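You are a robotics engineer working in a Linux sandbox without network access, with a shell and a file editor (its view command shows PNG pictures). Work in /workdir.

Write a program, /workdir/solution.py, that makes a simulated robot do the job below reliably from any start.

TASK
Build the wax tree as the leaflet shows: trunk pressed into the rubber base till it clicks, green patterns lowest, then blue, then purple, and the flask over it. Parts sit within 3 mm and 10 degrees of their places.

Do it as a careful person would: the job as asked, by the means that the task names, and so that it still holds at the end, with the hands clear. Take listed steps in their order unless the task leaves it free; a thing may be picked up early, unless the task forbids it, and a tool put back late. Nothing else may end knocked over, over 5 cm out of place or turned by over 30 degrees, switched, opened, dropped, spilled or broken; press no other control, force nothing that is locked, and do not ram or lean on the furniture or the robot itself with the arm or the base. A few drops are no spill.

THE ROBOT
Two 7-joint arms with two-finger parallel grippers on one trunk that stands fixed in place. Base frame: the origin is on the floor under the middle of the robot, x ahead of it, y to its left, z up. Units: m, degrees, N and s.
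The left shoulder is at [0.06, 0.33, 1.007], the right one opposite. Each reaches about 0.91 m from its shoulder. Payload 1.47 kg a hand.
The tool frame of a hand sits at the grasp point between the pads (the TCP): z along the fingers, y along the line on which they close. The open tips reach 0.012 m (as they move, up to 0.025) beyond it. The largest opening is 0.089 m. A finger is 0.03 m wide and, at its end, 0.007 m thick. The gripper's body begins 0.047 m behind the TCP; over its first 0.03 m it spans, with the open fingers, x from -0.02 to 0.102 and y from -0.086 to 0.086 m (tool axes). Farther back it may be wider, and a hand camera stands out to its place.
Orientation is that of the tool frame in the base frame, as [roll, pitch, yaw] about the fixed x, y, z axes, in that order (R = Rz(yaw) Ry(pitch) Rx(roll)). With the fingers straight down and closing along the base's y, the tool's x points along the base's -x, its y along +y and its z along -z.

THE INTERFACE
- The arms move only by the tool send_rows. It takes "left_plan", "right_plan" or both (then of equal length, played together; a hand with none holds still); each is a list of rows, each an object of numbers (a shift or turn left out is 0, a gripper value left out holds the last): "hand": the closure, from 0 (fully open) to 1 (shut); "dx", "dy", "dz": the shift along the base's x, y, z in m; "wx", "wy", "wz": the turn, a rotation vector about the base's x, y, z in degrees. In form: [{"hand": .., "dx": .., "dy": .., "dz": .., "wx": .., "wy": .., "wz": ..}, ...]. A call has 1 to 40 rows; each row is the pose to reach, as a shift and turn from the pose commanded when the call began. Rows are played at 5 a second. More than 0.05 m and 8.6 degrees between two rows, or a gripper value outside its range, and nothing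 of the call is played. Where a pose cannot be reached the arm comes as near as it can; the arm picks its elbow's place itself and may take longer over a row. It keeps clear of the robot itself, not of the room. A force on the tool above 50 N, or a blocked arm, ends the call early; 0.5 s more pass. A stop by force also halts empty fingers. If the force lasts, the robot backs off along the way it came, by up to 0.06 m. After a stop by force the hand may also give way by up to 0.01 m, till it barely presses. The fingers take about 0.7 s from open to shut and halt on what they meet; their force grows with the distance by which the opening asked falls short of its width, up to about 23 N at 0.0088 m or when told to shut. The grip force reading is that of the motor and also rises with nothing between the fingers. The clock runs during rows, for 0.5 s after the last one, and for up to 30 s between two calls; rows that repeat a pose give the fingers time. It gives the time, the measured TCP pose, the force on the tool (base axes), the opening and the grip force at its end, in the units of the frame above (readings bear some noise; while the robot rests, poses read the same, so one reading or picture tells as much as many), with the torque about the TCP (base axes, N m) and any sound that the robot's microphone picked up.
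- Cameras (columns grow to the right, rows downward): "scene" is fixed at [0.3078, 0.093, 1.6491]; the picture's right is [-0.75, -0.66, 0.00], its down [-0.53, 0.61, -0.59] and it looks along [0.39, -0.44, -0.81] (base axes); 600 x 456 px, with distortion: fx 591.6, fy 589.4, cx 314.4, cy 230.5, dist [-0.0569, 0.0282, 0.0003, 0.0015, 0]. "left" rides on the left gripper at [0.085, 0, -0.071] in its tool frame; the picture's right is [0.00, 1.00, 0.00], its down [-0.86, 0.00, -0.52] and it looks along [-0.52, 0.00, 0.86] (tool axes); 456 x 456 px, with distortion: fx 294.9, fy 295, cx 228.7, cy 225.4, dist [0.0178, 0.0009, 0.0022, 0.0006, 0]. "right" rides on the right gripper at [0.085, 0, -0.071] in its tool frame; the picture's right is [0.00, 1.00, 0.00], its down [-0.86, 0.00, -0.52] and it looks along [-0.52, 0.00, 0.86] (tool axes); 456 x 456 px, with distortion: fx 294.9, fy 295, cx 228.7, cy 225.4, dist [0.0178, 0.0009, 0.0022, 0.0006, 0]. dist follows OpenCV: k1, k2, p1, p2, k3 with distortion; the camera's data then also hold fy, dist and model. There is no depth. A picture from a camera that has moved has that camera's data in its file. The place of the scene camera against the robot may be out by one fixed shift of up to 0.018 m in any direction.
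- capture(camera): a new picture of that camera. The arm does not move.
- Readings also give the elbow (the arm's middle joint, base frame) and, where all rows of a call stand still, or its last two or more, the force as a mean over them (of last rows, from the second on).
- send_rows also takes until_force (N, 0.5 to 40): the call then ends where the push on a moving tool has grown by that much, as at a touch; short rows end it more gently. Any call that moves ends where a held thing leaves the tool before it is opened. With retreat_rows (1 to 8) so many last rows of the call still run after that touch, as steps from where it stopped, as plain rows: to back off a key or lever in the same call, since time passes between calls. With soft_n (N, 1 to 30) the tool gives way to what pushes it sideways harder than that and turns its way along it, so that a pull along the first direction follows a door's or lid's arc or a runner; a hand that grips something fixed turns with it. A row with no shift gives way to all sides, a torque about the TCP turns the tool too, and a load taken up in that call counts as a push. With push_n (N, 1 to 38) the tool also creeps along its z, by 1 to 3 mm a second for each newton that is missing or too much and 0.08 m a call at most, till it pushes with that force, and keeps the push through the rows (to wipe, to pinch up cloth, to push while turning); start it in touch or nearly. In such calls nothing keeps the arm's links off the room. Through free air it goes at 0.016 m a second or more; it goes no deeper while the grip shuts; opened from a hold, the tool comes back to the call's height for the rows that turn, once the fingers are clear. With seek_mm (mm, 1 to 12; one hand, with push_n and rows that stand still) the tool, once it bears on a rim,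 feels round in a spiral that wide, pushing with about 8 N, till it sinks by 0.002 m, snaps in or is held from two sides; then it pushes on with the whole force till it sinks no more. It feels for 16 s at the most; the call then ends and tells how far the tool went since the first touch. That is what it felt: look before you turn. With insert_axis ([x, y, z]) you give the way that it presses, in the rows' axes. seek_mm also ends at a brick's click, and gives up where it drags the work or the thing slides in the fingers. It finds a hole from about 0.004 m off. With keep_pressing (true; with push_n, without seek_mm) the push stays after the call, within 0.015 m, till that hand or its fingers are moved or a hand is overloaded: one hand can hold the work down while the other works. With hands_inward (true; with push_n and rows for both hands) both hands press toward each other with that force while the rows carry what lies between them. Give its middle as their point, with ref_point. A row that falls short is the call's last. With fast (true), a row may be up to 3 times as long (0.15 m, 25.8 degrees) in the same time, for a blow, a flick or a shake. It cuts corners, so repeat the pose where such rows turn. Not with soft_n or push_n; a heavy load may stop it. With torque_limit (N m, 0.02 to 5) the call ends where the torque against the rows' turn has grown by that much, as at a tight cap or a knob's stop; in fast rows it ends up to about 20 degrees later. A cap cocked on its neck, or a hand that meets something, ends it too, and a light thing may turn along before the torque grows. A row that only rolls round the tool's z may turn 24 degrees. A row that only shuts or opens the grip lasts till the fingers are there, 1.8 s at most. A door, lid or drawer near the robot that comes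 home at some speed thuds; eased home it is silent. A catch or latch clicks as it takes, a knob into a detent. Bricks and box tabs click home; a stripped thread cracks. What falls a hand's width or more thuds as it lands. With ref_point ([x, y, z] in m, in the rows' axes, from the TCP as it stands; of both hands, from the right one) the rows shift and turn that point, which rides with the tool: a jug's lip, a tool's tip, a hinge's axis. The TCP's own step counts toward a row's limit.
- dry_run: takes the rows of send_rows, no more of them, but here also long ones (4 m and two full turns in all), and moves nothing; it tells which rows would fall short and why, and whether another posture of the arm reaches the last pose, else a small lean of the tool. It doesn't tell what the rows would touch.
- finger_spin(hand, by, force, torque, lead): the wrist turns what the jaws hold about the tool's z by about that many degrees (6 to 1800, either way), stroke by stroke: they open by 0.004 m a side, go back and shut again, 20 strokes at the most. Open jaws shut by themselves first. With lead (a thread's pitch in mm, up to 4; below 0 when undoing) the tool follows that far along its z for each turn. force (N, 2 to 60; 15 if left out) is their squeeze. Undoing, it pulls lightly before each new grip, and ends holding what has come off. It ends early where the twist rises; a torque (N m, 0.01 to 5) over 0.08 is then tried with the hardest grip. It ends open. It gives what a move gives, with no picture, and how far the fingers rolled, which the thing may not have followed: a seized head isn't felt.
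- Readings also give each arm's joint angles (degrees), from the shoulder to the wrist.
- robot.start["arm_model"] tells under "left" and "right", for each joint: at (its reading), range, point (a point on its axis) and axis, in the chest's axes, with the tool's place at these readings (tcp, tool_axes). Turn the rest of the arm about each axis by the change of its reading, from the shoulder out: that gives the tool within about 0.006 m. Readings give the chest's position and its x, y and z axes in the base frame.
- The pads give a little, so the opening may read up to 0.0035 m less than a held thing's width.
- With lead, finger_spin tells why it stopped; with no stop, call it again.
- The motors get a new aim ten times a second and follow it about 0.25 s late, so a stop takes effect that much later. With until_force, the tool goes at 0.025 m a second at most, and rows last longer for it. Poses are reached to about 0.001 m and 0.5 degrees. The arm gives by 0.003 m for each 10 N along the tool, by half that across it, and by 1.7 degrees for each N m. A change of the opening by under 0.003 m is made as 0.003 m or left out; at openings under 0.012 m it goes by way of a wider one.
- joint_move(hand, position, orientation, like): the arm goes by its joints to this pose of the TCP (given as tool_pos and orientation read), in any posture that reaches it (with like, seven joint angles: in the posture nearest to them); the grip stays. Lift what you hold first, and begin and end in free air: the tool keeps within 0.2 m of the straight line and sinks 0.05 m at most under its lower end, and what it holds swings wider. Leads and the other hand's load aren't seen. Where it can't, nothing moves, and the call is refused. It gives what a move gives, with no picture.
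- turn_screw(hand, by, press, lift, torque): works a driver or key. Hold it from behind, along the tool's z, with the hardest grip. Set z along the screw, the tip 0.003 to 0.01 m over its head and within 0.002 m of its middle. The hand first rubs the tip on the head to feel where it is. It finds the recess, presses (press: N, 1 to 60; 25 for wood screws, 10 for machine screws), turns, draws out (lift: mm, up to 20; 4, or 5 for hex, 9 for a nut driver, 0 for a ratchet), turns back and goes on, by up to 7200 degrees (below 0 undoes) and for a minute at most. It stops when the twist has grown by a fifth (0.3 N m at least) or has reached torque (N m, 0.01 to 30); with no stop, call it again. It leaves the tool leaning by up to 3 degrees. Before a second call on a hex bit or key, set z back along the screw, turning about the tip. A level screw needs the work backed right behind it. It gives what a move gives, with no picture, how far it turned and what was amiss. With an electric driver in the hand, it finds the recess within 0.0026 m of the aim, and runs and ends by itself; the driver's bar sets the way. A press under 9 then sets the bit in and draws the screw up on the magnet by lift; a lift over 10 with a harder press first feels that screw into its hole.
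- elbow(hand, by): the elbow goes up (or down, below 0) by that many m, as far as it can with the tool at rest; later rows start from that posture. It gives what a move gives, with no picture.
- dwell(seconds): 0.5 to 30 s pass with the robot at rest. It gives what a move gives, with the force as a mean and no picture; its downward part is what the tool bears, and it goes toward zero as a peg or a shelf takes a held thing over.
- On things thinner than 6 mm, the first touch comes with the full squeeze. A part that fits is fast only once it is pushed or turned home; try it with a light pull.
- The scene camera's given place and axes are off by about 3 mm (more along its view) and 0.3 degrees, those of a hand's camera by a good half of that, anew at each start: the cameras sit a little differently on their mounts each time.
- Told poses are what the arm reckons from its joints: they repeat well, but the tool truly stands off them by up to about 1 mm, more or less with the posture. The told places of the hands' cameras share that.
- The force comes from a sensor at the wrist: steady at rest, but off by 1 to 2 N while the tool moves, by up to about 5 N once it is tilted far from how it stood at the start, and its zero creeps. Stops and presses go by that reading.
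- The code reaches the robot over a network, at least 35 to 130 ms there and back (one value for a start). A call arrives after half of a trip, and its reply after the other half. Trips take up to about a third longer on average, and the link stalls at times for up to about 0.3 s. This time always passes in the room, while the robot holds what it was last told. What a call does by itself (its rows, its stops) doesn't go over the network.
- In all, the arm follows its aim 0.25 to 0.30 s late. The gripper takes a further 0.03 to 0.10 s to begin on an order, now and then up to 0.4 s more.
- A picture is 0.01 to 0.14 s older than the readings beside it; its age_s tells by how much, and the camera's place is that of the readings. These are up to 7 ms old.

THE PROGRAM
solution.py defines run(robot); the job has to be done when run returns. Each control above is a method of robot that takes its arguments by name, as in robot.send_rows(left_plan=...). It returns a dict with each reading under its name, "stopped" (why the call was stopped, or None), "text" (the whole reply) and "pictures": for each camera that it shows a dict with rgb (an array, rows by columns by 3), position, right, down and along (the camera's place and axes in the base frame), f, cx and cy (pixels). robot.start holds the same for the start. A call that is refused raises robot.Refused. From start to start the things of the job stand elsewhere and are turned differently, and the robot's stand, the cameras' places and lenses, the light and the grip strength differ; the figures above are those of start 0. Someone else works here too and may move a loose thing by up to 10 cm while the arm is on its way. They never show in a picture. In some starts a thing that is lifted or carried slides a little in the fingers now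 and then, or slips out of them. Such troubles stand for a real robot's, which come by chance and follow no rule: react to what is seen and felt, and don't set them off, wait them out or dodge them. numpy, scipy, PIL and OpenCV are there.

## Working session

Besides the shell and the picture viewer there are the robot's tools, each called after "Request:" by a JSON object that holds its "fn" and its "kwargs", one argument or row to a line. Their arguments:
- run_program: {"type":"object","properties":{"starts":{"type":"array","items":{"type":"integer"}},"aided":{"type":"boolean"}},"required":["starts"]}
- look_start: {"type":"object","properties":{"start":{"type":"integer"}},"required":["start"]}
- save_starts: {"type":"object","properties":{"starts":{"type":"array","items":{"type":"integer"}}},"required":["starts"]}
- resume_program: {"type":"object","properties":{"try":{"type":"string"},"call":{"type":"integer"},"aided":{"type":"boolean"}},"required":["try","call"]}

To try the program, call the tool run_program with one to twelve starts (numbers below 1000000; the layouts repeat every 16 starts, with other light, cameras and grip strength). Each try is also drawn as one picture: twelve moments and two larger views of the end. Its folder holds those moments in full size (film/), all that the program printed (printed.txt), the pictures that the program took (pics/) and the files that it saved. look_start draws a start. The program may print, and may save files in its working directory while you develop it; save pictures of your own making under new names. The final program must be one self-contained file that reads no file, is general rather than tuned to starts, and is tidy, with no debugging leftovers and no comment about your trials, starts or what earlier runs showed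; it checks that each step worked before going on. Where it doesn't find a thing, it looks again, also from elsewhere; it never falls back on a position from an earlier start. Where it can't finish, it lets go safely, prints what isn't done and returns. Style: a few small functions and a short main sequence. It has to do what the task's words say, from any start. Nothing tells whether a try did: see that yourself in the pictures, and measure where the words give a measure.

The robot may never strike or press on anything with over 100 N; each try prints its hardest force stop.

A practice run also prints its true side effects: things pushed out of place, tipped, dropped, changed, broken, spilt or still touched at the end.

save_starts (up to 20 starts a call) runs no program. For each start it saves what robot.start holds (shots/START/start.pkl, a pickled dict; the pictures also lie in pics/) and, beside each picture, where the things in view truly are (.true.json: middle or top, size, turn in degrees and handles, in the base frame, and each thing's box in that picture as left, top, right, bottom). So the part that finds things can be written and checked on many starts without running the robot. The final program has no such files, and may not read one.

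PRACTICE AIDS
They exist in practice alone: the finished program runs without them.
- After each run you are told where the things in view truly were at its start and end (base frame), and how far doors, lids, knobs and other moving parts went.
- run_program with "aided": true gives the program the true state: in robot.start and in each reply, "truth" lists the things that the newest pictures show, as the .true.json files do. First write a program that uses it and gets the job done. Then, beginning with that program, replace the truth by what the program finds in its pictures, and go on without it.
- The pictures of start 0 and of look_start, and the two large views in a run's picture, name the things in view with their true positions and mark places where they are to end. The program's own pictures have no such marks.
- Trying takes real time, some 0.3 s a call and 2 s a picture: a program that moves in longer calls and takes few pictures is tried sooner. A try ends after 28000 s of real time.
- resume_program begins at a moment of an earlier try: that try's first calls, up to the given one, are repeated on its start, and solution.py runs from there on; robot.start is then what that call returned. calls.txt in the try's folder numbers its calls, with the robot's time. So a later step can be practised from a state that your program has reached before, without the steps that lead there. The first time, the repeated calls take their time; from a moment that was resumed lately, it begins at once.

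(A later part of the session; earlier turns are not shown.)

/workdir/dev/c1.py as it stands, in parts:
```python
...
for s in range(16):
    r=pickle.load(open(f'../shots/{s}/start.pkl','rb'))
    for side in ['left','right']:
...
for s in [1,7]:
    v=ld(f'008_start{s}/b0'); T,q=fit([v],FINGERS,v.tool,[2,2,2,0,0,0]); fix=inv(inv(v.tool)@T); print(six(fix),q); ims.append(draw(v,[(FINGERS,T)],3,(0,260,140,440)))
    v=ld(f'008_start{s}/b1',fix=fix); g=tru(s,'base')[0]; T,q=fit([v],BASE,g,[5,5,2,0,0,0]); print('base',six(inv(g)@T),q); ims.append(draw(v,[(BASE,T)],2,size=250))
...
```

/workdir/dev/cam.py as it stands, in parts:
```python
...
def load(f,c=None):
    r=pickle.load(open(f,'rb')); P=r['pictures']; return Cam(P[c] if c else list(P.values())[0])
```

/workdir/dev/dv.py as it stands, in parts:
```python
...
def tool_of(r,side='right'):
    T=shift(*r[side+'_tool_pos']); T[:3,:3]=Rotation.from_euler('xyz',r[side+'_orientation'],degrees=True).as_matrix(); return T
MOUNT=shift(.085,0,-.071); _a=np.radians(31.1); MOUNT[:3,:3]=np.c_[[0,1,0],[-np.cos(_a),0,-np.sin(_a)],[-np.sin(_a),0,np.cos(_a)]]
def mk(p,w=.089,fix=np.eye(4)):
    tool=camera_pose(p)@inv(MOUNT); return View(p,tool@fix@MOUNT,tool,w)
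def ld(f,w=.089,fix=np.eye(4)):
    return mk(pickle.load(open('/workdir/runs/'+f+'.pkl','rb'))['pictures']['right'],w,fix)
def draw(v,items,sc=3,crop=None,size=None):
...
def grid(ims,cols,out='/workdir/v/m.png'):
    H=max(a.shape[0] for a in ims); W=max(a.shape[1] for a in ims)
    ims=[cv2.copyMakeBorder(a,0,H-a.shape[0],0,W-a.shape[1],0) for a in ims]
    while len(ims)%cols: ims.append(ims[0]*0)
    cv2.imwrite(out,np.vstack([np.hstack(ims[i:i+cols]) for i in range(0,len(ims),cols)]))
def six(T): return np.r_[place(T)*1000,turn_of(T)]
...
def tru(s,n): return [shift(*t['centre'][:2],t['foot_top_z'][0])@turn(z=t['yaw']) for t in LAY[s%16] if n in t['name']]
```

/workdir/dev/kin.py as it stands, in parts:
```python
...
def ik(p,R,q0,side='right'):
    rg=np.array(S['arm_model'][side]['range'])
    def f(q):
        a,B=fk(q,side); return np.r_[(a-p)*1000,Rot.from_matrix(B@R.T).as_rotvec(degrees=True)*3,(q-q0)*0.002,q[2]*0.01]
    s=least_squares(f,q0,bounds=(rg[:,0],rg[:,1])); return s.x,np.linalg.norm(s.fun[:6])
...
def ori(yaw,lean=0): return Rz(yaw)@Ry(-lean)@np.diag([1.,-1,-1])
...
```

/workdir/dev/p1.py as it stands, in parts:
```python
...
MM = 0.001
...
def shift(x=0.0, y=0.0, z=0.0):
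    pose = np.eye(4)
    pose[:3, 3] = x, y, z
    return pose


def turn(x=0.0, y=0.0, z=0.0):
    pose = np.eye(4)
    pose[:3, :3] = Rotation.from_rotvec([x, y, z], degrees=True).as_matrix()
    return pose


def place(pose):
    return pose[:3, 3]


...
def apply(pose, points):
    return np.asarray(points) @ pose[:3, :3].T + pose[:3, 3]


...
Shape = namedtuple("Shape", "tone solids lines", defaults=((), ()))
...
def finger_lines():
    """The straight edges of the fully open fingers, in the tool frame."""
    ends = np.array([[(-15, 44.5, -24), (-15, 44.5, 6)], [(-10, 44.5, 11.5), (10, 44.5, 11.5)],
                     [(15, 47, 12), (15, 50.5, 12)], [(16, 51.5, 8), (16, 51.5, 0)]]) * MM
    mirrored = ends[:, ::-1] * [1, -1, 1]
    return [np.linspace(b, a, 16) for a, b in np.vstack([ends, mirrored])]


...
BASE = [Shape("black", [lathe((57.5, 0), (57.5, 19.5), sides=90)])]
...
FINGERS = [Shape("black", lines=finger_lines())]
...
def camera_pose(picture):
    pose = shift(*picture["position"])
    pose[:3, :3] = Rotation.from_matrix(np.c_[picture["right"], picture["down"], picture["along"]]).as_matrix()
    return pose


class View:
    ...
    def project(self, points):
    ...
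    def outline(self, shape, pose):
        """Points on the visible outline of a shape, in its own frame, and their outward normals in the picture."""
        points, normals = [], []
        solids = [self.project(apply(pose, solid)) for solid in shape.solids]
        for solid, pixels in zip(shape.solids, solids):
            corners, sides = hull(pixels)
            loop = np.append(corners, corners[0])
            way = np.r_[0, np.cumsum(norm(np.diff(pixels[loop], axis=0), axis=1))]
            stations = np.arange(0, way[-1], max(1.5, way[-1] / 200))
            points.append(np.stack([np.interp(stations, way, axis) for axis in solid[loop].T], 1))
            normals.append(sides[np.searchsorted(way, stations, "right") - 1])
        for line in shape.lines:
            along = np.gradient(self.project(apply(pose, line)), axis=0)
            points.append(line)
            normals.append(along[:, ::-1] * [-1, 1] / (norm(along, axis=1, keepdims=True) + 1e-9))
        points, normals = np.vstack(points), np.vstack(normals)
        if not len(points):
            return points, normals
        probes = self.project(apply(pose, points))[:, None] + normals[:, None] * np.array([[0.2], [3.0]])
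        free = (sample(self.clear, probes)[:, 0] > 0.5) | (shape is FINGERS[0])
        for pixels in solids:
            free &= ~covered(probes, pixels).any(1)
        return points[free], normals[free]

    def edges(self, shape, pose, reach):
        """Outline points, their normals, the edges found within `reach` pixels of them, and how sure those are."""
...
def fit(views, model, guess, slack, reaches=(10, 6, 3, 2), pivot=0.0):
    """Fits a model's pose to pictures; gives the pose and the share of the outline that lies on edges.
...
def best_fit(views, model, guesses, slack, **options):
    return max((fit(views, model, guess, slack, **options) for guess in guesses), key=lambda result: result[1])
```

View /workdir/v/m.png

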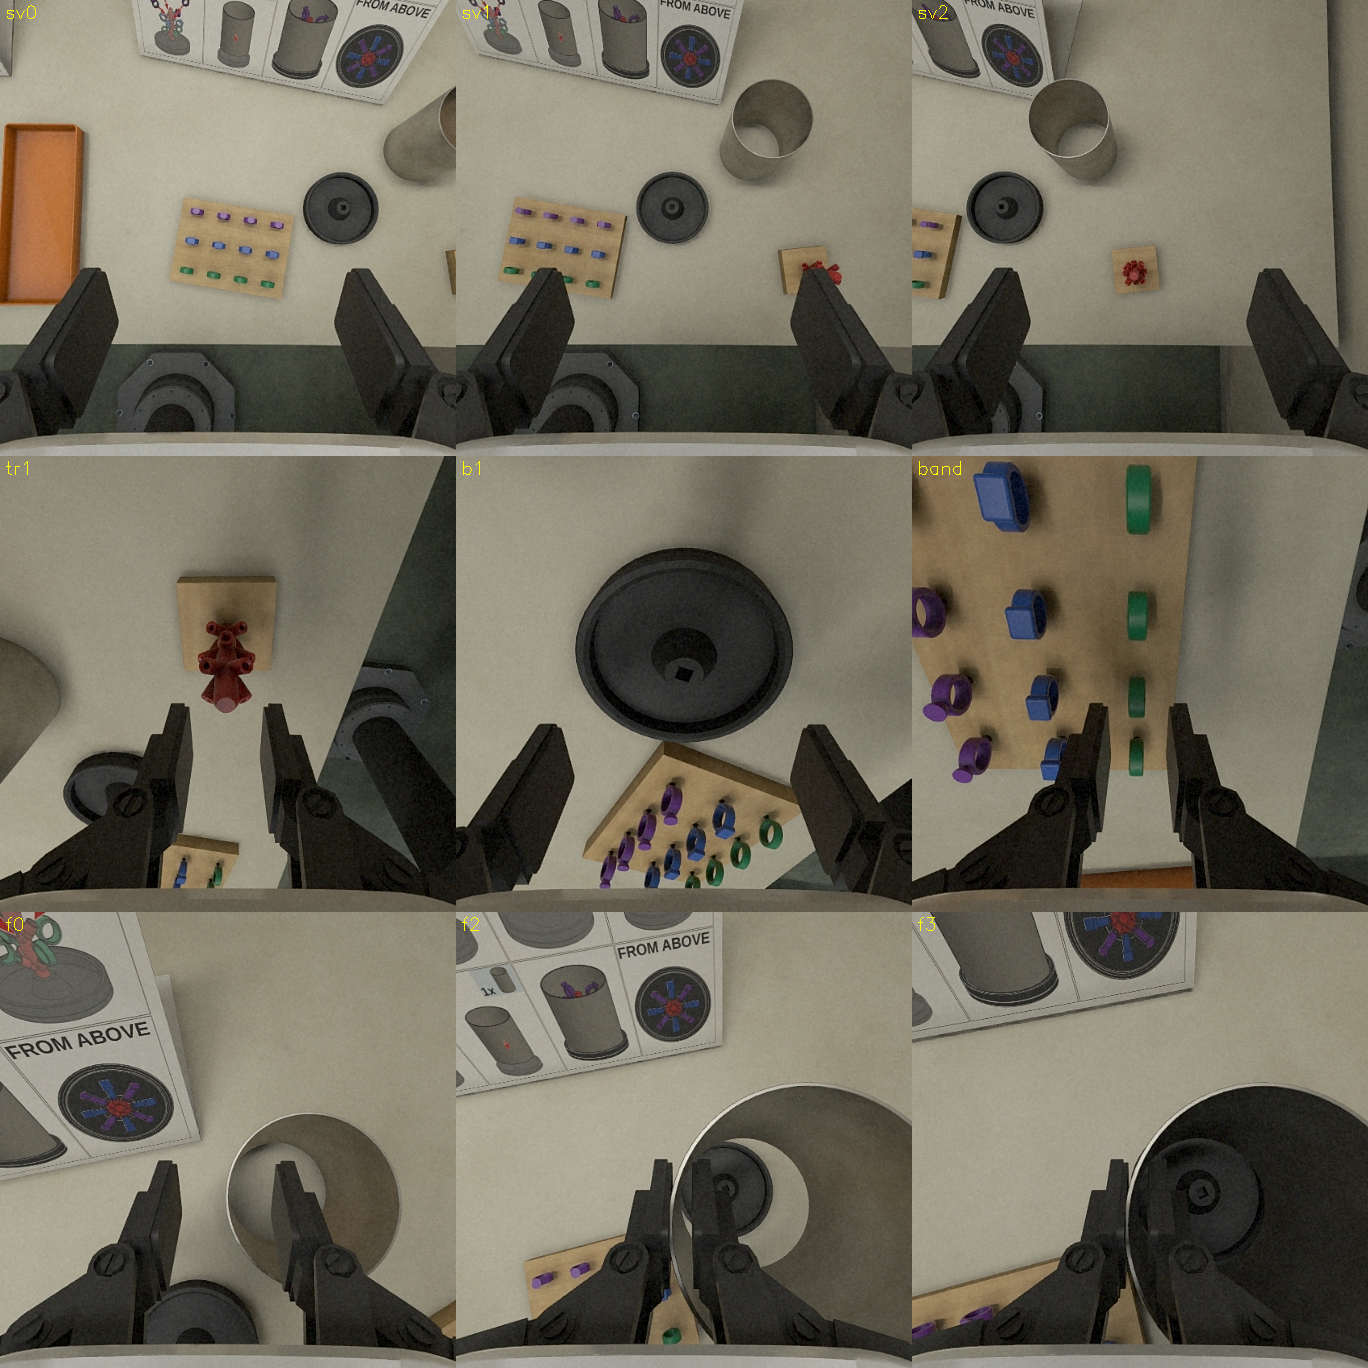

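```bash
cd /workdir; python - <<'E'
import pickle,json
r=pickle.load(open('runs/008_start1/f2.pkl','rb'))
print({k:(v if k not in('pictures','truth','text') else '...') for k,v in r.items()})
p=r['pictures']['right']; print({k:v for k,v in p.items() if k!='rgb'})
print(r['truth'] if not isinstance(r['truth'],list) else r['truth'][:3])
print(r['text'][:600])
r=pickle.load(open('shots/1/start.pkl','rb'))
print(list(r.keys()))
print(r['arm_model']['right'])
L=json.load(open('dev/layouts.json'))
for t in L['1']: print(t)
E
cat dev/kin.py; ls runs/008_start1; head -20 runs/008_start1/calls.txt
```

```text
{'stopped': None, 'text': '...', 'taken': '', 'truth': '...', 'pictures': '...'}
{'position': array([ 0.7353, -0.3392,  1.1226]), 'right': array([-0.4014, -0.9159, -0.0021]), 'down': array([-0.905 ,  0.397 , -0.1532]), 'along': array([ 0.1411, -0.0596, -0.9882]), 'f': 294.9, 'cx': 228.7, 'cy': 225.4, 'fy': 295.0, 'dist': array([0.0178, 0.0009, 0.0022, 0.0006, 0.    ]), 'model': 'radial', 'age_s': 0.099}
[{'name': 'rubber sprue base', 'centre': [0.705, -0.38, 0.752], 'size': [0.116, 0.116, 0.025], 'yaw': -90.0, 'tilt': 0, 'foot_top_z': [0.74, 0.765]}, {'name': 'wax band pattern', 'centre': [0.606, -0.135, 0.763], 'size': [0.021, 0.008, 0.034], 'yaw': -99.0, 'tilt': 0, 'foot_top_z': [0.746, 0.78]}, {'name': 'wax band pattern', 'centre': [0.599, -0.177, 0.763], 'size': [0.021, 0.008, 0.034], 'yaw': -99.0, 'tilt': 0, 'foot_top_z': [0.746, 0.78]}]
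taken
['stopped', 'text', 'clock', 'left_tool_pos', 'left_orientation', 'left_force', 'left_moment', 'left_gripper_width', 'left_grasp_force', 'left_joint angles', 'left_elbow', 'right_tool_pos', 'right_orientation', 'right_force', 'right_moment', 'right_gripper_width', 'right_grasp_force', 'right_joint angles', 'right_elbow', 'chest position', 'chest axes', 'pictures', 'arm_model']
{'at': [-60.92, -36.34, 29.64, 124.34, 17.13, 88.26, 143.31], 'range': [[-175.0, 175.0], [-116.0, 118.0], [-175.0, 175.0], [-3.0, 181.0], [-175.0, 175.0], [-95.0, 178.0], [-175.0, 175.0]], 'point': [[0.06, -0.33, 0.0], [0.06, -0.33, 0.0], [-0.0244, -0.1782, 0.236], [0.0162, -0.1978, 0.263], [0.3056, -0.386, 0.3271], [0.3056, -0.386, 0.3271], [0.3666, -0.4315, 0.2302]], 'axis': [[0.0, 0.0, 1.0], [0.874, 0.486, 0.0], [-0.288, 0.5179, 0.8055], [0.5661, 0.7705, -0.293], [0.8002, -0.599, -0.0291], [0.5993, 0.8005, 0.0014], [0.0018, 0.0004, -1.0]], 'slides': [False, False, False, False, False, False, False], 'tcp': [0.3669, -0.4315, 0.0804], 'tool_axes': [[-1.0, 0.0022, -0.0018], [0.0022, 1.0, 0.0004], [0.0018, 0.0004, -1.0]]}
{'name': 'rubber sprue base', 'centre': [0.705, -0.38, 0.752], 'size': [0.116, 0.116, 0.025], 'yaw': -90.0, 'tilt': 0, 'foot_top_z': [0.74, 0.765], 'box': [225, 276, 285, 327]}
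{'name': 'wax band pattern', 'centre': [0.606, -0.135, 0.763], 'size': [0.021, 0.008, 0.034], 'yaw': -99.0, 'tilt': 0, 'foot_top_z': [0.746, 0.78], 'box': [396, 263, 411, 275]}
{'name': 'wax band pattern', 'centre': [0.599, -0.177, 0.763], 'size': [0.021, 0.008, 0.034], 'yaw': -99.0, 'tilt': 0, 'foot_top_z': [0.746, 0.78], 'box': [372, 260, 387, 272]}
{'name': 'wax band pattern', 'centre': [0.592, -0.218, 0.763], 'size': [0.021, 0.008, 0.034], 'yaw': -99.0, 'tilt': 0, 'foot_top_z': [0.746, 0.78], 'box': [348, 256, 363, 268]}
{'name': 'wax band pattern', 'centre': [0.585, -0.26, 0.763], 'size': [0.021, 0.008, 0.034], 'yaw': -99.0, 'tilt': 0, 'foot_top_z': [0.746, 0.78], 'box': [325, 253, 338, 265]}
{'name': 'wax signet pattern', 'centre': [0.651, -0.143, 0.764], 'size': [0.021, 0.01, 0.037], 'yaw': -99.0, 'tilt': 0, 'foot_top_z': [0.746, 0.783], 'box': [384, 283, 399, 297]}
{'name': 'wax signet pattern', 'centre': [0.644, -0.184, 0.764], 'size': [0.021, 0.01, 0.037], 'yaw': -99.0, 'tilt': 0, 'foot_top_z': [0.746, 0.783]}
{'name': 'wax signet pattern', 'centre': [0.637, -0.226, 0.764], 'size': [0.021, 0.01, 0.037], 'yaw': -99.0, 'tilt': 0, 'foot_top_z': [0.746, 0.783], 'box': [339, 276, 345, 288]}
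{'name': 'wax signet pattern', 'centre': [0.631, -0.267, 0.764], 'size': [0.021, 0.01, 0.037], 'yaw': -99.0, 'tilt': 0, 'foot_top_z': [0.746, 0.783], 'box': [316, 274, 329, 288]}
{'name': 'wax bezel pattern', 'centre': [0.696, -0.15, 0.766], 'size': [0.021, 0.01, 0.04], 'yaw': -99.0, 'tilt': 0, 'foot_top_z': [0.746, 0.785]}
{'name': 'wax bezel pattern', 'centre': [0.69, -0.192, 0.766], 'size': [0.021, 0.01, 0.04], 'yaw': -99.0, 'tilt': 0, 'foot_top_z': [0.746, 0.785]}
{'name': 'wax bezel pattern', 'centre': [0.683, -0.233, 0.766], 'size': [0.021, 0.01, 0.04], 'yaw': -99.0, 'tilt': 0, 'foot_top_z': [0.746, 0.785], 'box': [330, 295, 340, 310]}
{'name': 'wax bezel pattern', 'centre': [0.676, -0.275, 0.766], 'size': [0.021, 0.01, 0.04], 'yaw': -99.0, 'tilt': 0, 'foot_top_z': [0.746, 0.785], 'box': [308, 292, 321, 308]}
{'name': 'casting flask', 'centre': [0.804, -0.509, 0.805], 'size': [0.102, 0.102, 0.13], 'yaw': -85.0, 'tilt': 0, 'foot_top_z': [0.74, 0.87], 'box': [154, 315, 215, 410]}
{'name': 'wax sprue trunk', 'centre': [0.607, -0.591, 0.801], 'size': [0.036, 0.036, 0.108], 'yaw': -84.0, 'tilt': 0, 'foot_top_z': [0.747, 0.855], 'box': [111, 263, 142, 309]}
{'name': 'trunk holder', 'centre': [0.607, -0.591, 0.75], 'size': [0.07, 0.07, 0.02], 'yaw': -84.0, 'tilt': 0, 'foot_top_z': [0.74, 0.76], 'box': [109, 241, 162, 280]}
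from cam import *
S=pickle.load(open('../shots/0/start.pkl','rb'))
def fk(q,side='right',allp=False):
    m=S['arm_model'][side]; R=np.eye(3); t=np.zeros(3); P=[]
    for a,p,q0,qq in zip(m['axis'],m['point'],m['at'],q):
        a=np.array(a); p=np.array(p); P.append(R@p+t+[0,0,1.007]); Q=Rot.from_rotvec(a/np.linalg.norm(a)*np.radians(qq-q0)).as_matrix()
        t=t+R@(p-Q@p); R=R@Q
    o=(R@np.array(m['tcp'])+t+[0,0,1.007],R@np.array(m['tool_axes']).T)
    return o+(P,) if allp else o
def ik(p,R,q0,side='right'):
    rg=np.array(S['arm_model'][side]['range'])
    def f(q):
        a,B=fk(q,side); return np.r_[(a-p)*1000,Rot.from_matrix(B@R.T).as_rotvec(degrees=True)*3,(q-q0)*0.002,q[2]*0.01]
    s=least_squares(f,q0,bounds=(rg[:,0],rg[:,1])); return s.x,np.linalg.norm(s.fun[:6])
def Rz(d): return Rot.from_euler('z',d,degrees=True).as_matrix()
def Ry(d): return Rot.from_euler('y',d,degrees=True).as_matrix()
def ori(yaw,lean=0): return Rz(yaw)@Ry(-lean)@np.diag([1.,-1,-1])
if __name__=='__main__':
  q0=np.array([0,30,0,80,0,50,0.])
  print(ik([.6,-.35,1.0],ori(0,20),q0))
  for b in [(.665,-.41),(.744,-.357),(.727,-.411)]:
    for lean in [45,25]:
      print(b,lean)
      for yaw in [-135,-115,-90,-45,0,45,70,90]:
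        R=ori(yaw,lean); p=np.r_[b,.85]-Rz(yaw)@[.04,0,0]; q,e=ik(p,R,q0); print('  ',yaw,q.round(0),round(e,1))
b0.pkl
b1.pkl
band.pkl
bezel.pkl
calls.txt
f0.pkl
f1.pkl
f2.pkl
f3.pkl
f4.pkl
film
film.png
pics
printed.txt
solution.py
sv0.pkl
sv1.pkl
sv2.pkl
tr0.pkl
tr1.pkl
1 2.6 s send_rows
2 6.5 s joint_move
3 8.7 s send_rows
4 8.7 s capture
5 10.7 s send_rows
6 10.8 s capture
7 12.8 s send_rows
8 12.8 s capture
9 15.4 s send_rows
10 15.5 s capture
11 17.5 s send_rows
12 17.5 s capture
13 18.7 s send_rows
14 20.8 s send_rows
15 22.6 s send_rows
16 22.6 s capture
17 24.4 s send_rows
18 24.5 s capture
19 25.7 s send_rows
20 28.1 s send_rows
```

View /workdir/start0/pics/000_scene.png

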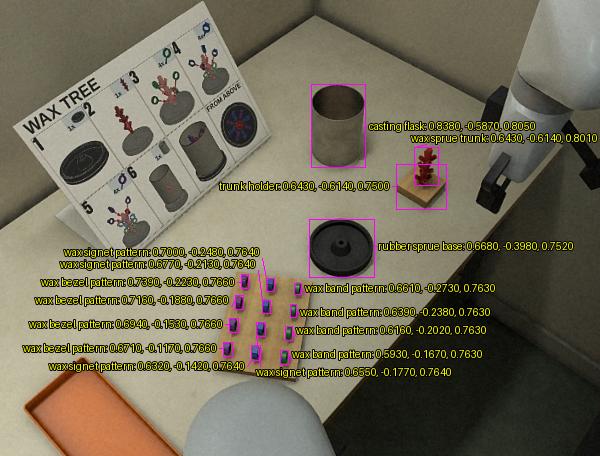

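```bash
cd /workdir/dev; python - <<'E'
from kin import *
np.set_printoptions(precision=1,suppress=True,linewidth=160)
for p,yaw,lean in [([.65,-.17,.98],90,0),([.65,-.17,.8],124,-20),([.58,-.05,.79],55,-20),([.76,-.1,.79],124,-20),([.7,-.4,.87],-135,0),([.7,-.4,.87],135,0),([.7,-.4,.98],0,0),([.745,-.32,.865],-90,25),([.745,-.44,.865],90,25),([.745,-.32,.93],-90,25),([.745,-.44,.93],90,25),([.745,-.44,.93],90,35),([.745,-.32,.93],-90,35),([.74,-.32,.93],-70,45),([.7,-.42,.81],20,45),([.63,-.42,.81],20,45),([.845,-.68,1.0],0,0),([.845,-.68,1.0],-25,30)]:
    q,e=ik(np.array(p),ori(yaw,lean),np.array([0,30,0,80,0,50,-yaw*.9])); print(p,yaw,lean,q,round(e,1))
E
```

```text
[0.65, -0.17, 0.98] 90 0 [ 14.9  28.1   0.3  76.9  -0.2  75.  -74.7] 0.0
[0.65, -0.17, 0.8] 124 -20 [ 21.   36.   -0.5  97.3 -27.5  45.3 -84.2] 0.0
[0.58, -0.05, 0.79] 55 -20 [ 31.4  50.8   0.   69.5  -8.   78.3 -20.7] 0.0
[0.76, -0.1, 0.79] 124 -20 [ 24.2  70.3  -0.9  38.2 -20.3  69.1 -93.1] 0.0
[0.7, -0.4, 0.87] -135 0 [ -6.1  39.4  -0.3  77.    0.2  63.6 128.7] 0.0
[0.7, -0.4, 0.87] 135 0 [  -6.3   39.4    0.1   77.    -0.1   63.6 -141.2] 0.0
[0.7, -0.4, 0.98] 0 0 [-6.2 36.6 -0.1 63.5  0.  79.9 -6.3] 0.0
[0.745, -0.32, 0.865] -90 25 [  9.4  54.9  -1.1  53.6 -24.5  76.8 105.5] 0.0
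[0.745, -0.44, 0.865] 90 25 [ -18.    71.4    2.4   23.5   21.6   92.6 -107.5] 0.0
[0.745, -0.32, 0.93] -90 25 [  9.7  54.3  -1.1  44.5 -23.9  85.9 101.8] 0.0
[0.745, -0.44, 0.93] 90 25 [ -22.8   67.4   26.1   22.9    0.6   95.2 -101. ] 6.5
[0.745, -0.44, 0.93] 90 35 [ -27.6   70.1   36.3   22.9    0.4   95.8 -101.2] 11.3
[0.745, -0.32, 0.93] -90 35 [ 13.   57.9  -1.4  40.7 -32.9  89.7 104.8] 0.0
[0.74, -0.32, 0.93] -70 45 [ 14.7  40.4  -1.4  75.2 -48.4  67.6 104.4] 0.0
[0.7, -0.42, 0.81] 20 45 [  -9.3   33.1    0.1  107.4   94.5   20.3 -116.4] 0.0
[0.63, -0.42, 0.81] 20 45 [ -10.4   23.6   -0.9  121.5  104.2   22.5 -128.2] 0.0
[0.845, -0.68, 1.0] 0 0 [-24.1  64.9   0.1  22.9  -0.1  66.3 -24. ] 97.1
[0.845, -0.68, 1.0] -25 30 [-23.8  67.3  -0.5  22.9  -0.1  53.1   1.2] 27.2
```

Request:
{"fn": "save_starts", "kwargs": {
  "starts": [16,17,18,19,20,21,22,23,24,25,26,27,28,29,30,31,32,33,34,35]
}}

```text
shots/16: start.pkl, pics/000_scene.true.json, pics/000_right.true.json, pics/000_left.true.json
shots/17: start.pkl, pics/000_scene.true.json, pics/000_right.true.json, pics/000_left.true.json
shots/18: start.pkl, pics/000_scene.true.json, pics/000_right.true.json, pics/000_left.true.json
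shots/19: start.pkl, pics/000_scene.true.json, pics/000_right.true.json, pics/000_left.true.json
shots/20: start.pkl, pics/000_scene.true.json, pics/000_right.true.json, pics/000_left.true.json
shots/21: start.pkl, pics/000_scene.true.json, pics/000_right.true.json, pics/000_left.true.json
shots/22: start.pkl, pics/000_scene.true.json, pics/000_right.true.json, pics/000_left.true.json
shots/23: start.pkl, pics/000_scene.true.json, pics/000_right.true.json, pics/000_left.true.json
shots/24: start.pkl, pics/000_scene.true.json, pics/000_right.true.json, pics/000_left.true.json
shots/25: start.pkl, pics/000_scene.true.json, pics/000_right.true.json, pics/000_left.true.json
shots/26: start.pkl, pics/000_scene.true.json, pics/000_right.true.json, pics/000_left.true.json
shots/27: start.pkl, pics/000_scene.true.json, pics/000_right.true.json, pics/000_left.true.json
shots/28: start.pkl, pics/000_scene.true.json, pics/000_right.true.json, pics/000_left.true.json
shots/29: start.pkl, pics/000_scene.true.json, pics/000_right.true.json, pics/000_left.true.json
shots/30: start.pkl, pics/000_scene.true.json, pics/000_right.true.json, pics/000_left.true.json
shots/31: start.pkl, pics/000_scene.true.json, pics/000_right.true.json, pics/000_left.true.json
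shots/32: start.pkl, pics/000_scene.true.json, pics/000_right.true.json, pics/000_left.true.json
shots/33: start.pkl, pics/000_scene.true.json, pics/000_right.true.json, pics/000_left.true.json
shots/34: start.pkl, pics/000_scene.true.json, pics/000_right.true.json, pics/000_left.true.json
shots/35: start.pkl, pics/000_scene.true.json, pics/000_right.true.json, pics/000_left.true.json
```

```bash
cd /workdir/dev; cat > c2.py <<'E'
from dv import *
X=[];RES=[];ims=[]
G=shift(.0003,0,-.00125)
for s in range(36):
    r=pickle.load(open(f'../shots/{s}/start.pkl','rb'))
    for side in ['left','right']:
        v=mk(r['pictures'][side]); T,q=fit([v],FINGERS,v.tool@G,[2,2,2,0,0,0]); X.append(np.r_[six(inv(v.tool)@T)[:3],q,r['pictures'][side]['f'],six(inv(tool_of(r,side))@camera_pose(r['pictures'][side])@inv(MOUNT))])
        P,N,E,su=v.edges(FINGERS[0],T,2); RES.append(((E-v.project(apply(T,P)))*N).sum(1))
        if s in(1,17,20) and side=='right': ims.append(draw(v,[(FINGERS,T)],5,(20,255,140,385)))
X=np.array(X); print(X.mean(0),X.std(0),X[:,3].min()); print(np.median(RES,0).reshape(8,16)[:,::3]); print(np.std(RES,0).reshape(8,16)[:,::3])
grid(ims,3)
for s in range(16,20):
    t=json.load(open(f'../shots/{s}/pics/000_scene.true.json')); t=t['things'] if isinstance(t,dict) else t
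    print([x['centre'] for x in t if 'base' in x['name'] or 'flask' in x['name']],[place(x) for x in tru(s,'base')+tru(s,'flask')])
E
python c2.py
```

```text
[ -0.07  -0.3   -1.11   0.93 294.9    0.03   0.06   0.06  -0.    -0.04  -0.01] [1.17 1.22 1.99 0.04 0.   0.32 0.32 0.33 0.07 0.06 0.05] 0.8203125
[[-0.68 -0.7  -0.69 -0.75 -0.77 -1.52]
 [ 0.31  0.25  0.29  0.33  0.26  0.22]
 [-0.16 -0.16 -0.16 -0.18 -0.16 -0.13]
 [ 0.01 -0.01 -0.02 -0.01 -0.05 -0.06]
 [-1.46 -0.69 -0.72 -0.7  -0.72 -0.72]
 [ 0.2   0.22  0.25  0.28  0.25  0.3 ]
 [-0.12 -0.18 -0.2  -0.21 -0.17 -0.22]
 [-0.04 -0.04 -0.04 -0.06 -0.05 -0.06]]
[[0.19 0.21 0.22 0.3  0.38 0.66]
 [0.37 0.35 0.51 0.44 0.35 0.4 ]
 [0.59 0.41 0.36 0.41 0.31 0.48]
 [0.25 0.26 0.4  0.35 0.32 0.35]
 [0.56 0.59 0.54 0.77 0.22 0.46]
 [0.18 0.2  0.44 0.3  0.39 0.56]
 [0.74 0.42 0.36 0.35 0.39 0.35]
 [0.23 0.3  0.53 0.24 0.29 0.33]]
[[0.668, -0.398, 0.752], [0.838, -0.587, 0.805]] [array([ 0.67, -0.4 ,  0.74]), array([ 0.84, -0.59,  0.74])]
[[0.705, -0.38, 0.752], [0.803, -0.509, 0.805]] [array([ 0.7 , -0.38,  0.74]), array([ 0.8 , -0.51,  0.74])]
[[0.708, -0.366, 0.752], [0.794, -0.65, 0.805]] [array([ 0.71, -0.37,  0.74]), array([ 0.79, -0.65,  0.74])]
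[[0.663, -0.378, 0.752], [0.747, -0.59, 0.805]] [array([ 0.66, -0.38,  0.74]), array([ 0.75, -0.59,  0.74])]
```

View /workdir/v/m.png

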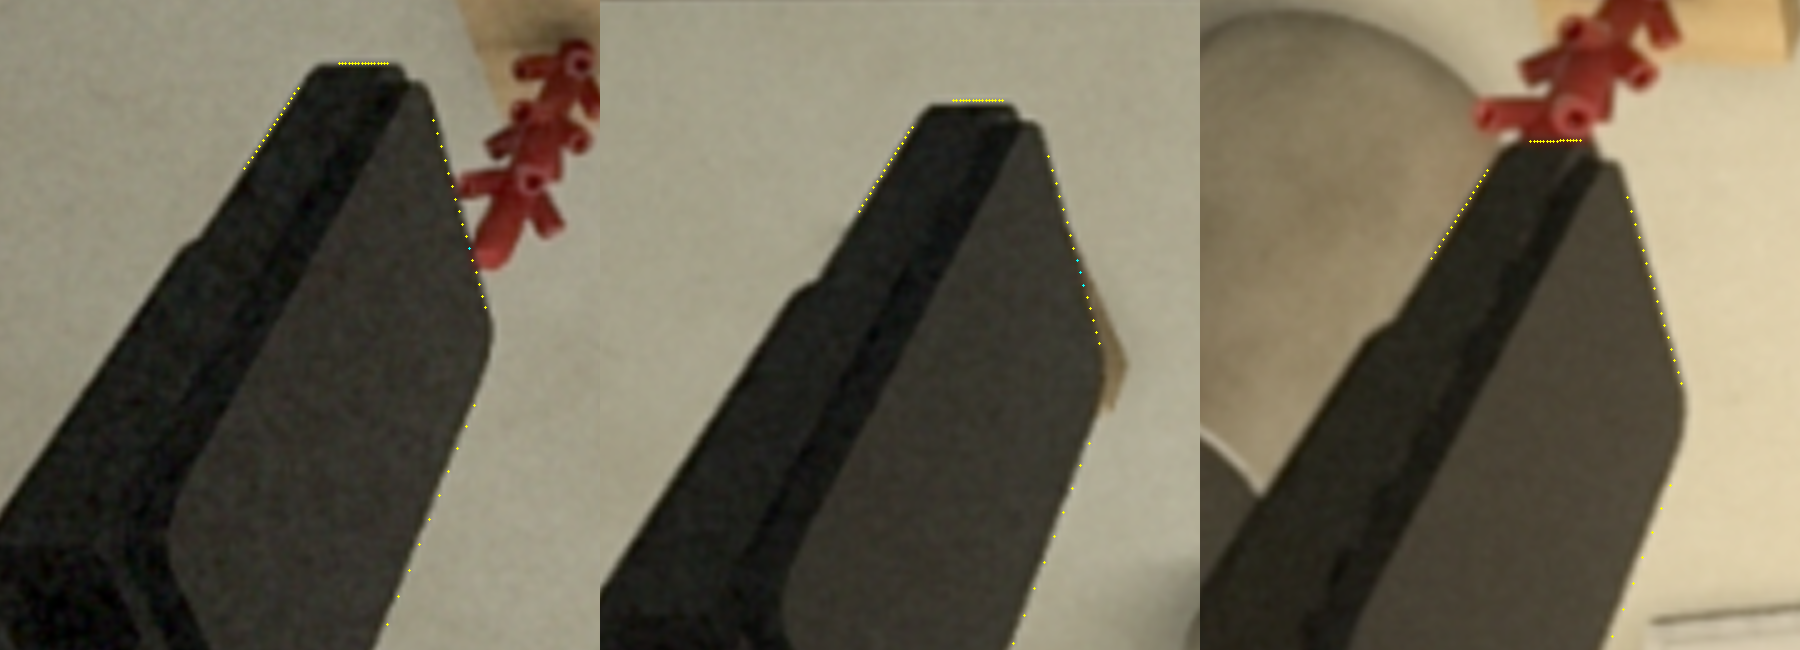

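```bash
cd /workdir/dev; python - <<'E'
import re
s=open('p1.py').read()
old=s[s.index("    ends = np.array([[(-15, 44.5"):s.index("    mirrored = ends")]
new='''    ends = np.array([[(-14.4, 44.5, -22), (-14.4, 44.5, 5)], [(-10, 44.5, 10.8), (10, 44.5, 10.8)],
                     [(14.9, 47, 10.9), (14.9, 50.5, 10.9)], [(15.9, 51.5, 7), (15.9, 51.5, -1)]]) * MM
'''
s=s.replace(old,new); open('p1.py','w').write(s)
E
sed -i 's/^G=.*/G=shift()/' c2.py; python c2.py | head -9
cat > c3.py <<'E'
from dv import *
ims=[]
def square(h,z):
    c=np.array([(h,h,z),(-h,h,z),(-h,-h,z),(h,-h,z)])*MM
    return [np.linspace(a,b,12)[2:-2] for a,b in zip(c,np.roll(c,-1,0))]
for s in [1,4,7,8,12,13]:
    v=ld(f'008_start{s}/b0'); T,q=fit([v],FINGERS,v.tool,[2,2,2,0,0,0]); fix=inv(inv(v.tool)@T); print(s,six(fix)[:3],q)
    V=[ld(f'008_start{s}/{n}',fix=fix) for n in ['b0','b1','sv0','sv1','sv2']]; g=tru(s,'base')[0]
    for vs in [V[:1],V[1:2],V[:2],V[2:]]:
        T,q=fit(vs,BASE,g,[5,5,5,0,0,0]); P,N,E,su=vs[0].edges(BASE[0],T,2)
        print('  base',six(inv(g)@T)[:3],round(q,2),'res',np.median(((E-vs[0].project(apply(T,P)))*N).sum(1)).round(2),end='')
    T,q=fit(V[1:2],BASE,g,[5,5,5,0,0,0]); H=[Shape('black',lines=square(3.7,25))]
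    U,q=best_fit(V[1:2],H,[T@turn(z=a) for a in range(-40,45,15)],[.5,.5,.5,0,0,10],reaches=(3,2,2)); P,N,E,su=V[1].edges(H[0],U,2)
    print('\n  hole',six(inv(T)@U),q,np.median((((E-V[1].project(apply(U,P)))*N).sum(1))).round(2))
    ims.append(draw(V[1],[(H,U)],6,size=70))
grid(ims,3)
E
python c3.py
```

```text
[  0.01  -0.3   -0.16   0.97 294.9    0.03   0.06   0.06  -0.    -0.04  -0.01] [1.17 1.23 2.   0.03 0.   0.32 0.32 0.33 0.07 0.06 0.05] 0.8515625
[[ 0.   -0.02 -0.    0.02 -0.01  0.04]
 [-0.    0.02  0.    0.03  0.01 -0.  ]
 [ 0.04  0.02  0.02  0.02  0.04  0.07]
 [ 0.02 -0.01  0.01  0.01 -0.02 -0.02]
 [ 0.11  0.04  0.05 -0.01 -0.02 -0.04]
 [-0.11 -0.06 -0.08 -0.06 -0.01  0.01]
 [ 0.06  0.04  0.01 -0.01  0.02 -0.01]
 [-0.01 -0.02 -0.03 -0.02 -0.03 -0.03]]
1 [-0.99  1.21 -2.96] 1.0
  base [1.36 1.16 2.17] 1.0 res -0.01  base [1.92 1.16 1.11] 0.97 res -0.02  base [1.77 1.18 1.24] 0.89 res 0.51  base [0.17 3.71 1.2 ] 0.98 res 0.15
  hole [ 0.38  0.11 -0.01  0.    0.   -1.95] 1.0 0.44
4 [-1.46 -1.51 -0.67] 1.0
  base [0.88 0.11 3.55] 1.0 res -0.01  base [ 1.37 -0.18  2.96] 1.0 res -0.01Traceback (most recent call last):
  File "/workdir/dev/c3.py", line 10, in <module>
    T,q=fit(vs,BASE,g,[5,5,5,0,0,0]); P,N,E,su=vs[0].edges(BASE[0],T,2)
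        ~~~^^^^^^^^^^^^^^^^^^^^^^^^^
  File "/workdir/dev/p1.py", line 245, in fit
    found = [(view, *view.edges(shape, posed(x), reach)) for view in views for shape in model]
                     ~~~~~~~~~~^^^^^^^^^^^^^^^^^^^^^^^^
  File "/workdir/dev/p1.py", line 211, in edges
    points, normals = self.outline(shape, pose)
                      ~~~~~~~~~~~~^^^^^^^^^^^^^
  File "/workdir/dev/p1.py", line 195, in outline
    normals.append(sides[np.searchsorted(way, stations, "right") - 1])
                   ~~~~~^^^^^^^^^^^^^^^^^^^^^^^^^^^^^^^^^^^^^^^^^^^^^
IndexError: index 90 is out of bounds for axis 0 with size 90
```

View /workdir/v/m.png

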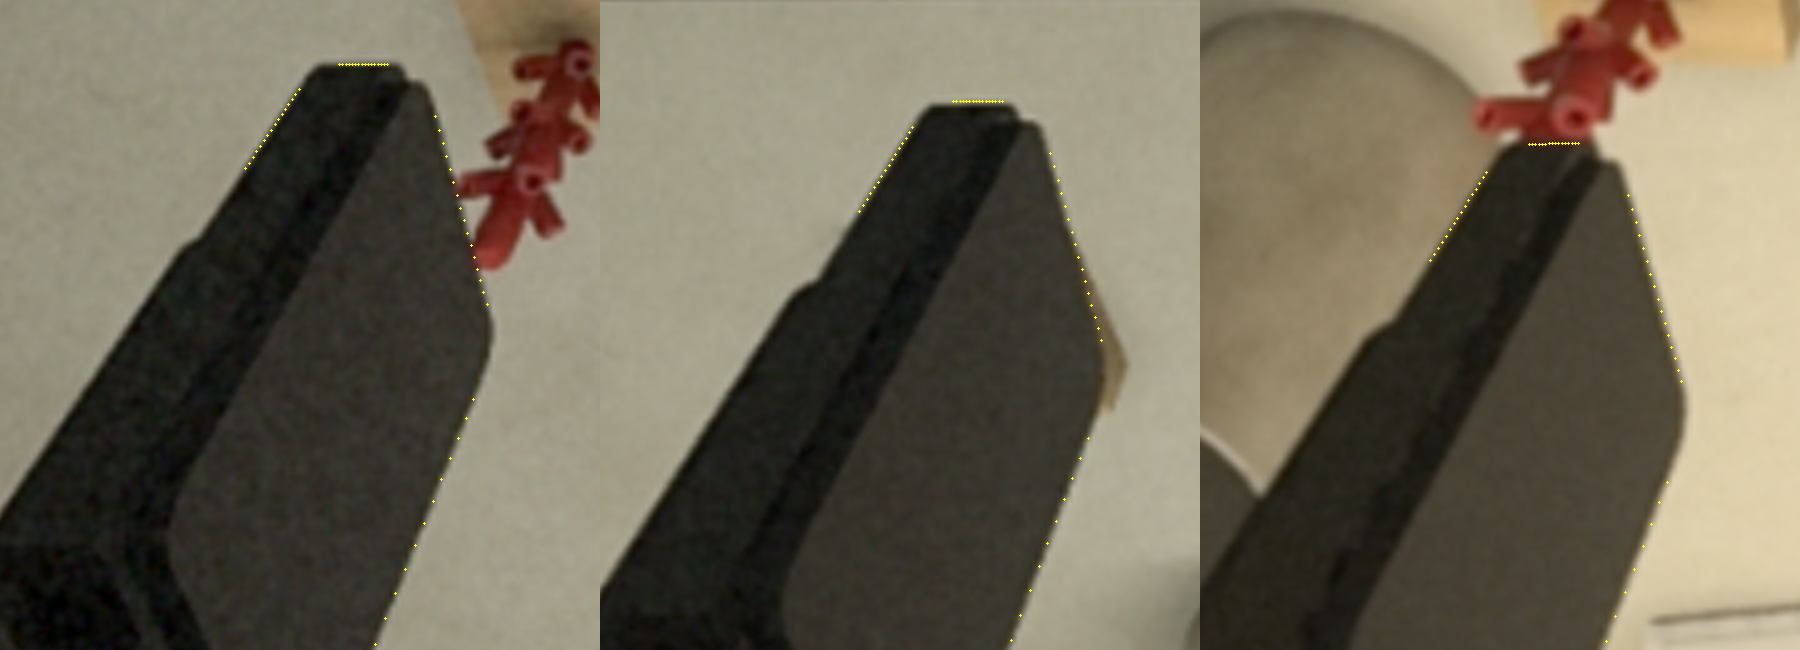

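```bash
cd /workdir/dev; python - <<'E'
s=open('p1.py').read()
s=s.replace("stations = np.arange(0, way[-1], max(1.5, way[-1] / 200))","stations = np.linspace(0, way[-1], min(int(way[-1] / 1.5), 200), endpoint=False)")
open('p1.py','w').write(s)
E
python c3.py
cat > c4.py <<'E'
from dv import *
from scipy.optimize import least_squares
# bundle: per start mount 6 + f ; base radius; base xyz
for free in ['tr','tr+f']:
  print(free)
  for s in [1,4,7,8,12,13]:
    v=ld(f'008_start{s}/b0'); T,q=fit([v],FINGERS,v.tool,[2,2,2,0,0,0]); fix=inv(inv(v.tool)@T)
    V=[ld(f'008_start{s}/{n}',fix=fix) for n in ['b0','b1','sv0','sv1','sv2']]; g=tru(s,'base')[0]; obs=[]
    obs.append((V[0],'f',V[0].edges(FINGERS[0],V[0].tool,2)))
    for v in V:
        T,q=fit([v],BASE,g,[5,5,5,0,0,0]); obs.append((v,'b',v.edges(BASE[0],T,2)))
    def res(x):
        out=[x[:3]/2,x[3:6]/.2,[x[6]/(1 if 'f' in free else 1e-3)],x[7:9]/.3,[x[9]/.1],x[11:]/.4]
        for i,(v,k,(P,N,E,su)) in enumerate(obs):
            v.camera=v.tool@MOUNT@shift(*x[:3]*MM)@turn(*x[3:6]); v.focal=np.array([294.9,295])*(1+x[6]/100)
            W=apply(v.tool,P) if k=='f' else apply(g,P*[1+x[10]/57.5,1+x[10]/57.5,1])+(x[7:10]+x[8+3*i:11+3*i])*MM
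            out.append(((v.project(W)-E)*N).sum(1)*su/.5)
        return np.concatenate(out)
    r=least_squares(res,np.zeros(26),loss='soft_l1',f_scale=2); x=r.x
    print(s,'t',x[:3],'rot',x[3:6],'f%',x[6].round(2),'dr',x[10].round(2),'cost',round(r.cost),'armerr',x[11:].reshape(5,3).round(1).tolist())
E
python c4.py
```

```text
1 [-0.99  1.21 -2.96] 1.0
  base [1.36 1.16 2.17] 1.0 res -0.01  base [1.92 1.16 1.11] 0.97 res -0.02  base [1.77 1.18 1.24] 0.89 res 0.51  base [0.17 3.71 1.21] 0.98 res 0.12
  hole [ 0.38  0.11 -0.01  0.    0.   -1.95] 1.0 0.44
4 [-1.46 -1.51 -0.67] 1.0
  base [0.88 0.11 3.55] 1.0 res -0.01  base [ 1.37 -0.18  2.96] 1.0 res -0.01  base [ 1.17 -0.04  2.97] 1.0 res 0.19  base [-0.06 -0.45  2.18] 1.0 res -0.01
  hole [ 0.37 -0.19 -0.12  0.    0.   -2.74] 1.0 0.17
7 [ 1.68 -1.81 -1.74] 1.0
  base [-1.53  0.82  2.85] 1.0 res -0.0  base [-0.75  0.88  1.95] 1.0 res -0.04  base [-1.    0.86  1.87] 0.84 res 0.5  base [-2.37  1.63  2.16] 1.0 res 0.02
  hole [ 0.43 -0.06 -0.08  0.    0.   -5.05] 1.0 0.4
8 [-1.22  1.2   0.39] 1.0
  base [0.33 0.01 1.78] 1.0 res -0.0  base [0.15 0.08 0.95] 1.0 res -0.06  base [0.28 0.08 1.3 ] 1.0 res 0.21  base [-0.56  0.9   2.13] 1.0 res -0.02
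  hole [ 0.34  0.15 -0.05  0.    0.   -3.68] 1.0 0.25
12 [-0.29  1.47  0.35] 1.0
  base [-0.51  0.5   2.32] 1.0 res 0.01  base [-0.51  0.75  1.94] 1.0 res -0.05  base [-0.49  0.63  2.04] 1.0 res 0.14  base [0.39 1.59 1.44] 1.0 res 0.12
  hole [ 0.37  0.18 -0.07  0.    0.   -3.47] 1.0 0.32
13 [-0.28 -0.31  1.96] 1.0
  base [ 0.48 -0.41  2.99] 1.0 res -0.0  base [0.72 0.21 2.29] 1.0 res -0.04  base [ 0.62 -0.04  2.29] 0.93 res 0.36  base [0.18 0.48 3.38] 1.0 res -0.0
  hole [ 0.42  0.17 -0.06  0.    0.   -1.68] 1.0 0.43
tr
1 t [ 0.97  1.45 -1.74] rot [-0.5   0.05 -0.17] f% -0.0 dr 0.51 cost 53 armerr [[0.5, -0.2, 0.3], [0.3, -0.2, 0.2], [-0.3, 0.1, -0.4], [-0.0, -0.2, 0.4], [0.3, 0.1, -0.4]]
4 t [-1.37  1.6   0.19] rot [-0.    0.    0.18] f% 0.0 dr 0.31 cost 63 armerr [[0.4, -0.3, 2.5], [0.2, -0.5, 2.2], [-0.6, -0.7, -0.0], [-0.2, -0.0, 0.1], [0.2, 1.1, -0.3]]
7 t [-2.18 -0.75 -2.26] rot [-0.11  0.16 -0.03] f% 0.0 dr 0.52 cost 70 armerr [[-0.1, 0.3, 1.0], [0.2, 0.4, 0.8], [0.1, -0.5, -0.0], [-0.3, 0.2, 0.2], [-0.2, 0.8, -0.3]]
8 t [1.1  0.45 1.11] rot [-0.22  0.03 -0.03] f% 0.0 dr 0.2 cost 50 armerr [[-0.0, -0.2, 0.9], [0.0, 0.2, 0.5], [0.1, -0.7, 0.0], [-0.4, 0.2, 0.2], [0.0, 0.8, -0.3]]
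12 t [ 1.63 -0.31  0.59] rot [-0.2  -0.12 -0.11] f% -0.0 dr 0.44 cost 49 armerr [[0.3, 0.4, 0.7], [0.3, 0.9, 1.0], [0.0, -0.4, -0.1], [-0.4, -0.1, 0.3], [0.3, 0.3, -0.4]]
13 t [-0.35 -1.13  1.95] rot [-0.19 -0.02 -0.12] f% 0.0 dr 0.44 cost 61 armerr [[-0.2, -0.3, 1.4], [0.2, 0.1, 1.3], [0.1, -0.8, 0.0], [-0.6, 0.4, 0.2], [0.1, 1.7, -0.3]]
tr+f
1 t [ 0.97  1.43 -1.47] rot [-0.51  0.05 -0.17] f% -0.24 dr 0.59 cost 52 armerr [[0.5, -0.2, 0.2], [0.3, -0.2, 0.1], [-0.3, -0.2, -0.2], [-0.0, -0.2, 0.5], [0.3, 0.3, -0.3]]
4 t [-1.37  1.61  0.05] rot [-0.    0.01  0.18] f% 0.13 dr 0.26 cost 63 armerr [[0.4, -0.3, 2.5], [0.2, -0.5, 2.2], [-0.6, -0.6, -0.1], [-0.2, -0.0, 0.1], [0.2, 0.9, -0.3]]
7 t [-2.18 -0.75 -2.27] rot [-0.11  0.16 -0.03] f% 0.0 dr 0.52 cost 70 armerr [[-0.1, 0.3, 1.0], [0.2, 0.4, 0.8], [0.1, -0.5, -0.0], [-0.3, 0.2, 0.2], [-0.2, 0.8, -0.3]]
8 t [1.09 0.47 0.92] rot [-0.21  0.04 -0.03] f% 0.18 dr 0.13 cost 49 armerr [[-0.0, -0.2, 1.0], [0.0, 0.2, 0.6], [0.1, -0.5, -0.0], [-0.4, 0.2, 0.2], [-0.0, 0.6, -0.4]]
12 t [ 1.63 -0.31  0.66] rot [-0.2  -0.12 -0.11] f% -0.07 dr 0.47 cost 49 armerr [[0.3, 0.4, 0.7], [0.3, 0.9, 1.0], [0.0, -0.5, -0.0], [-0.4, -0.1, 0.3], [0.3, 0.4, -0.4]]
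13 t [-0.35 -1.1   1.72] rot [-0.18 -0.02 -0.12] f% 0.22 dr 0.35 cost 60 armerr [[-0.2, -0.3, 1.5], [0.3, -0.0, 1.4], [0.0, -0.6, -0.0], [-0.6, 0.3, 0.1], [0.1, 1.3, -0.3]]
```

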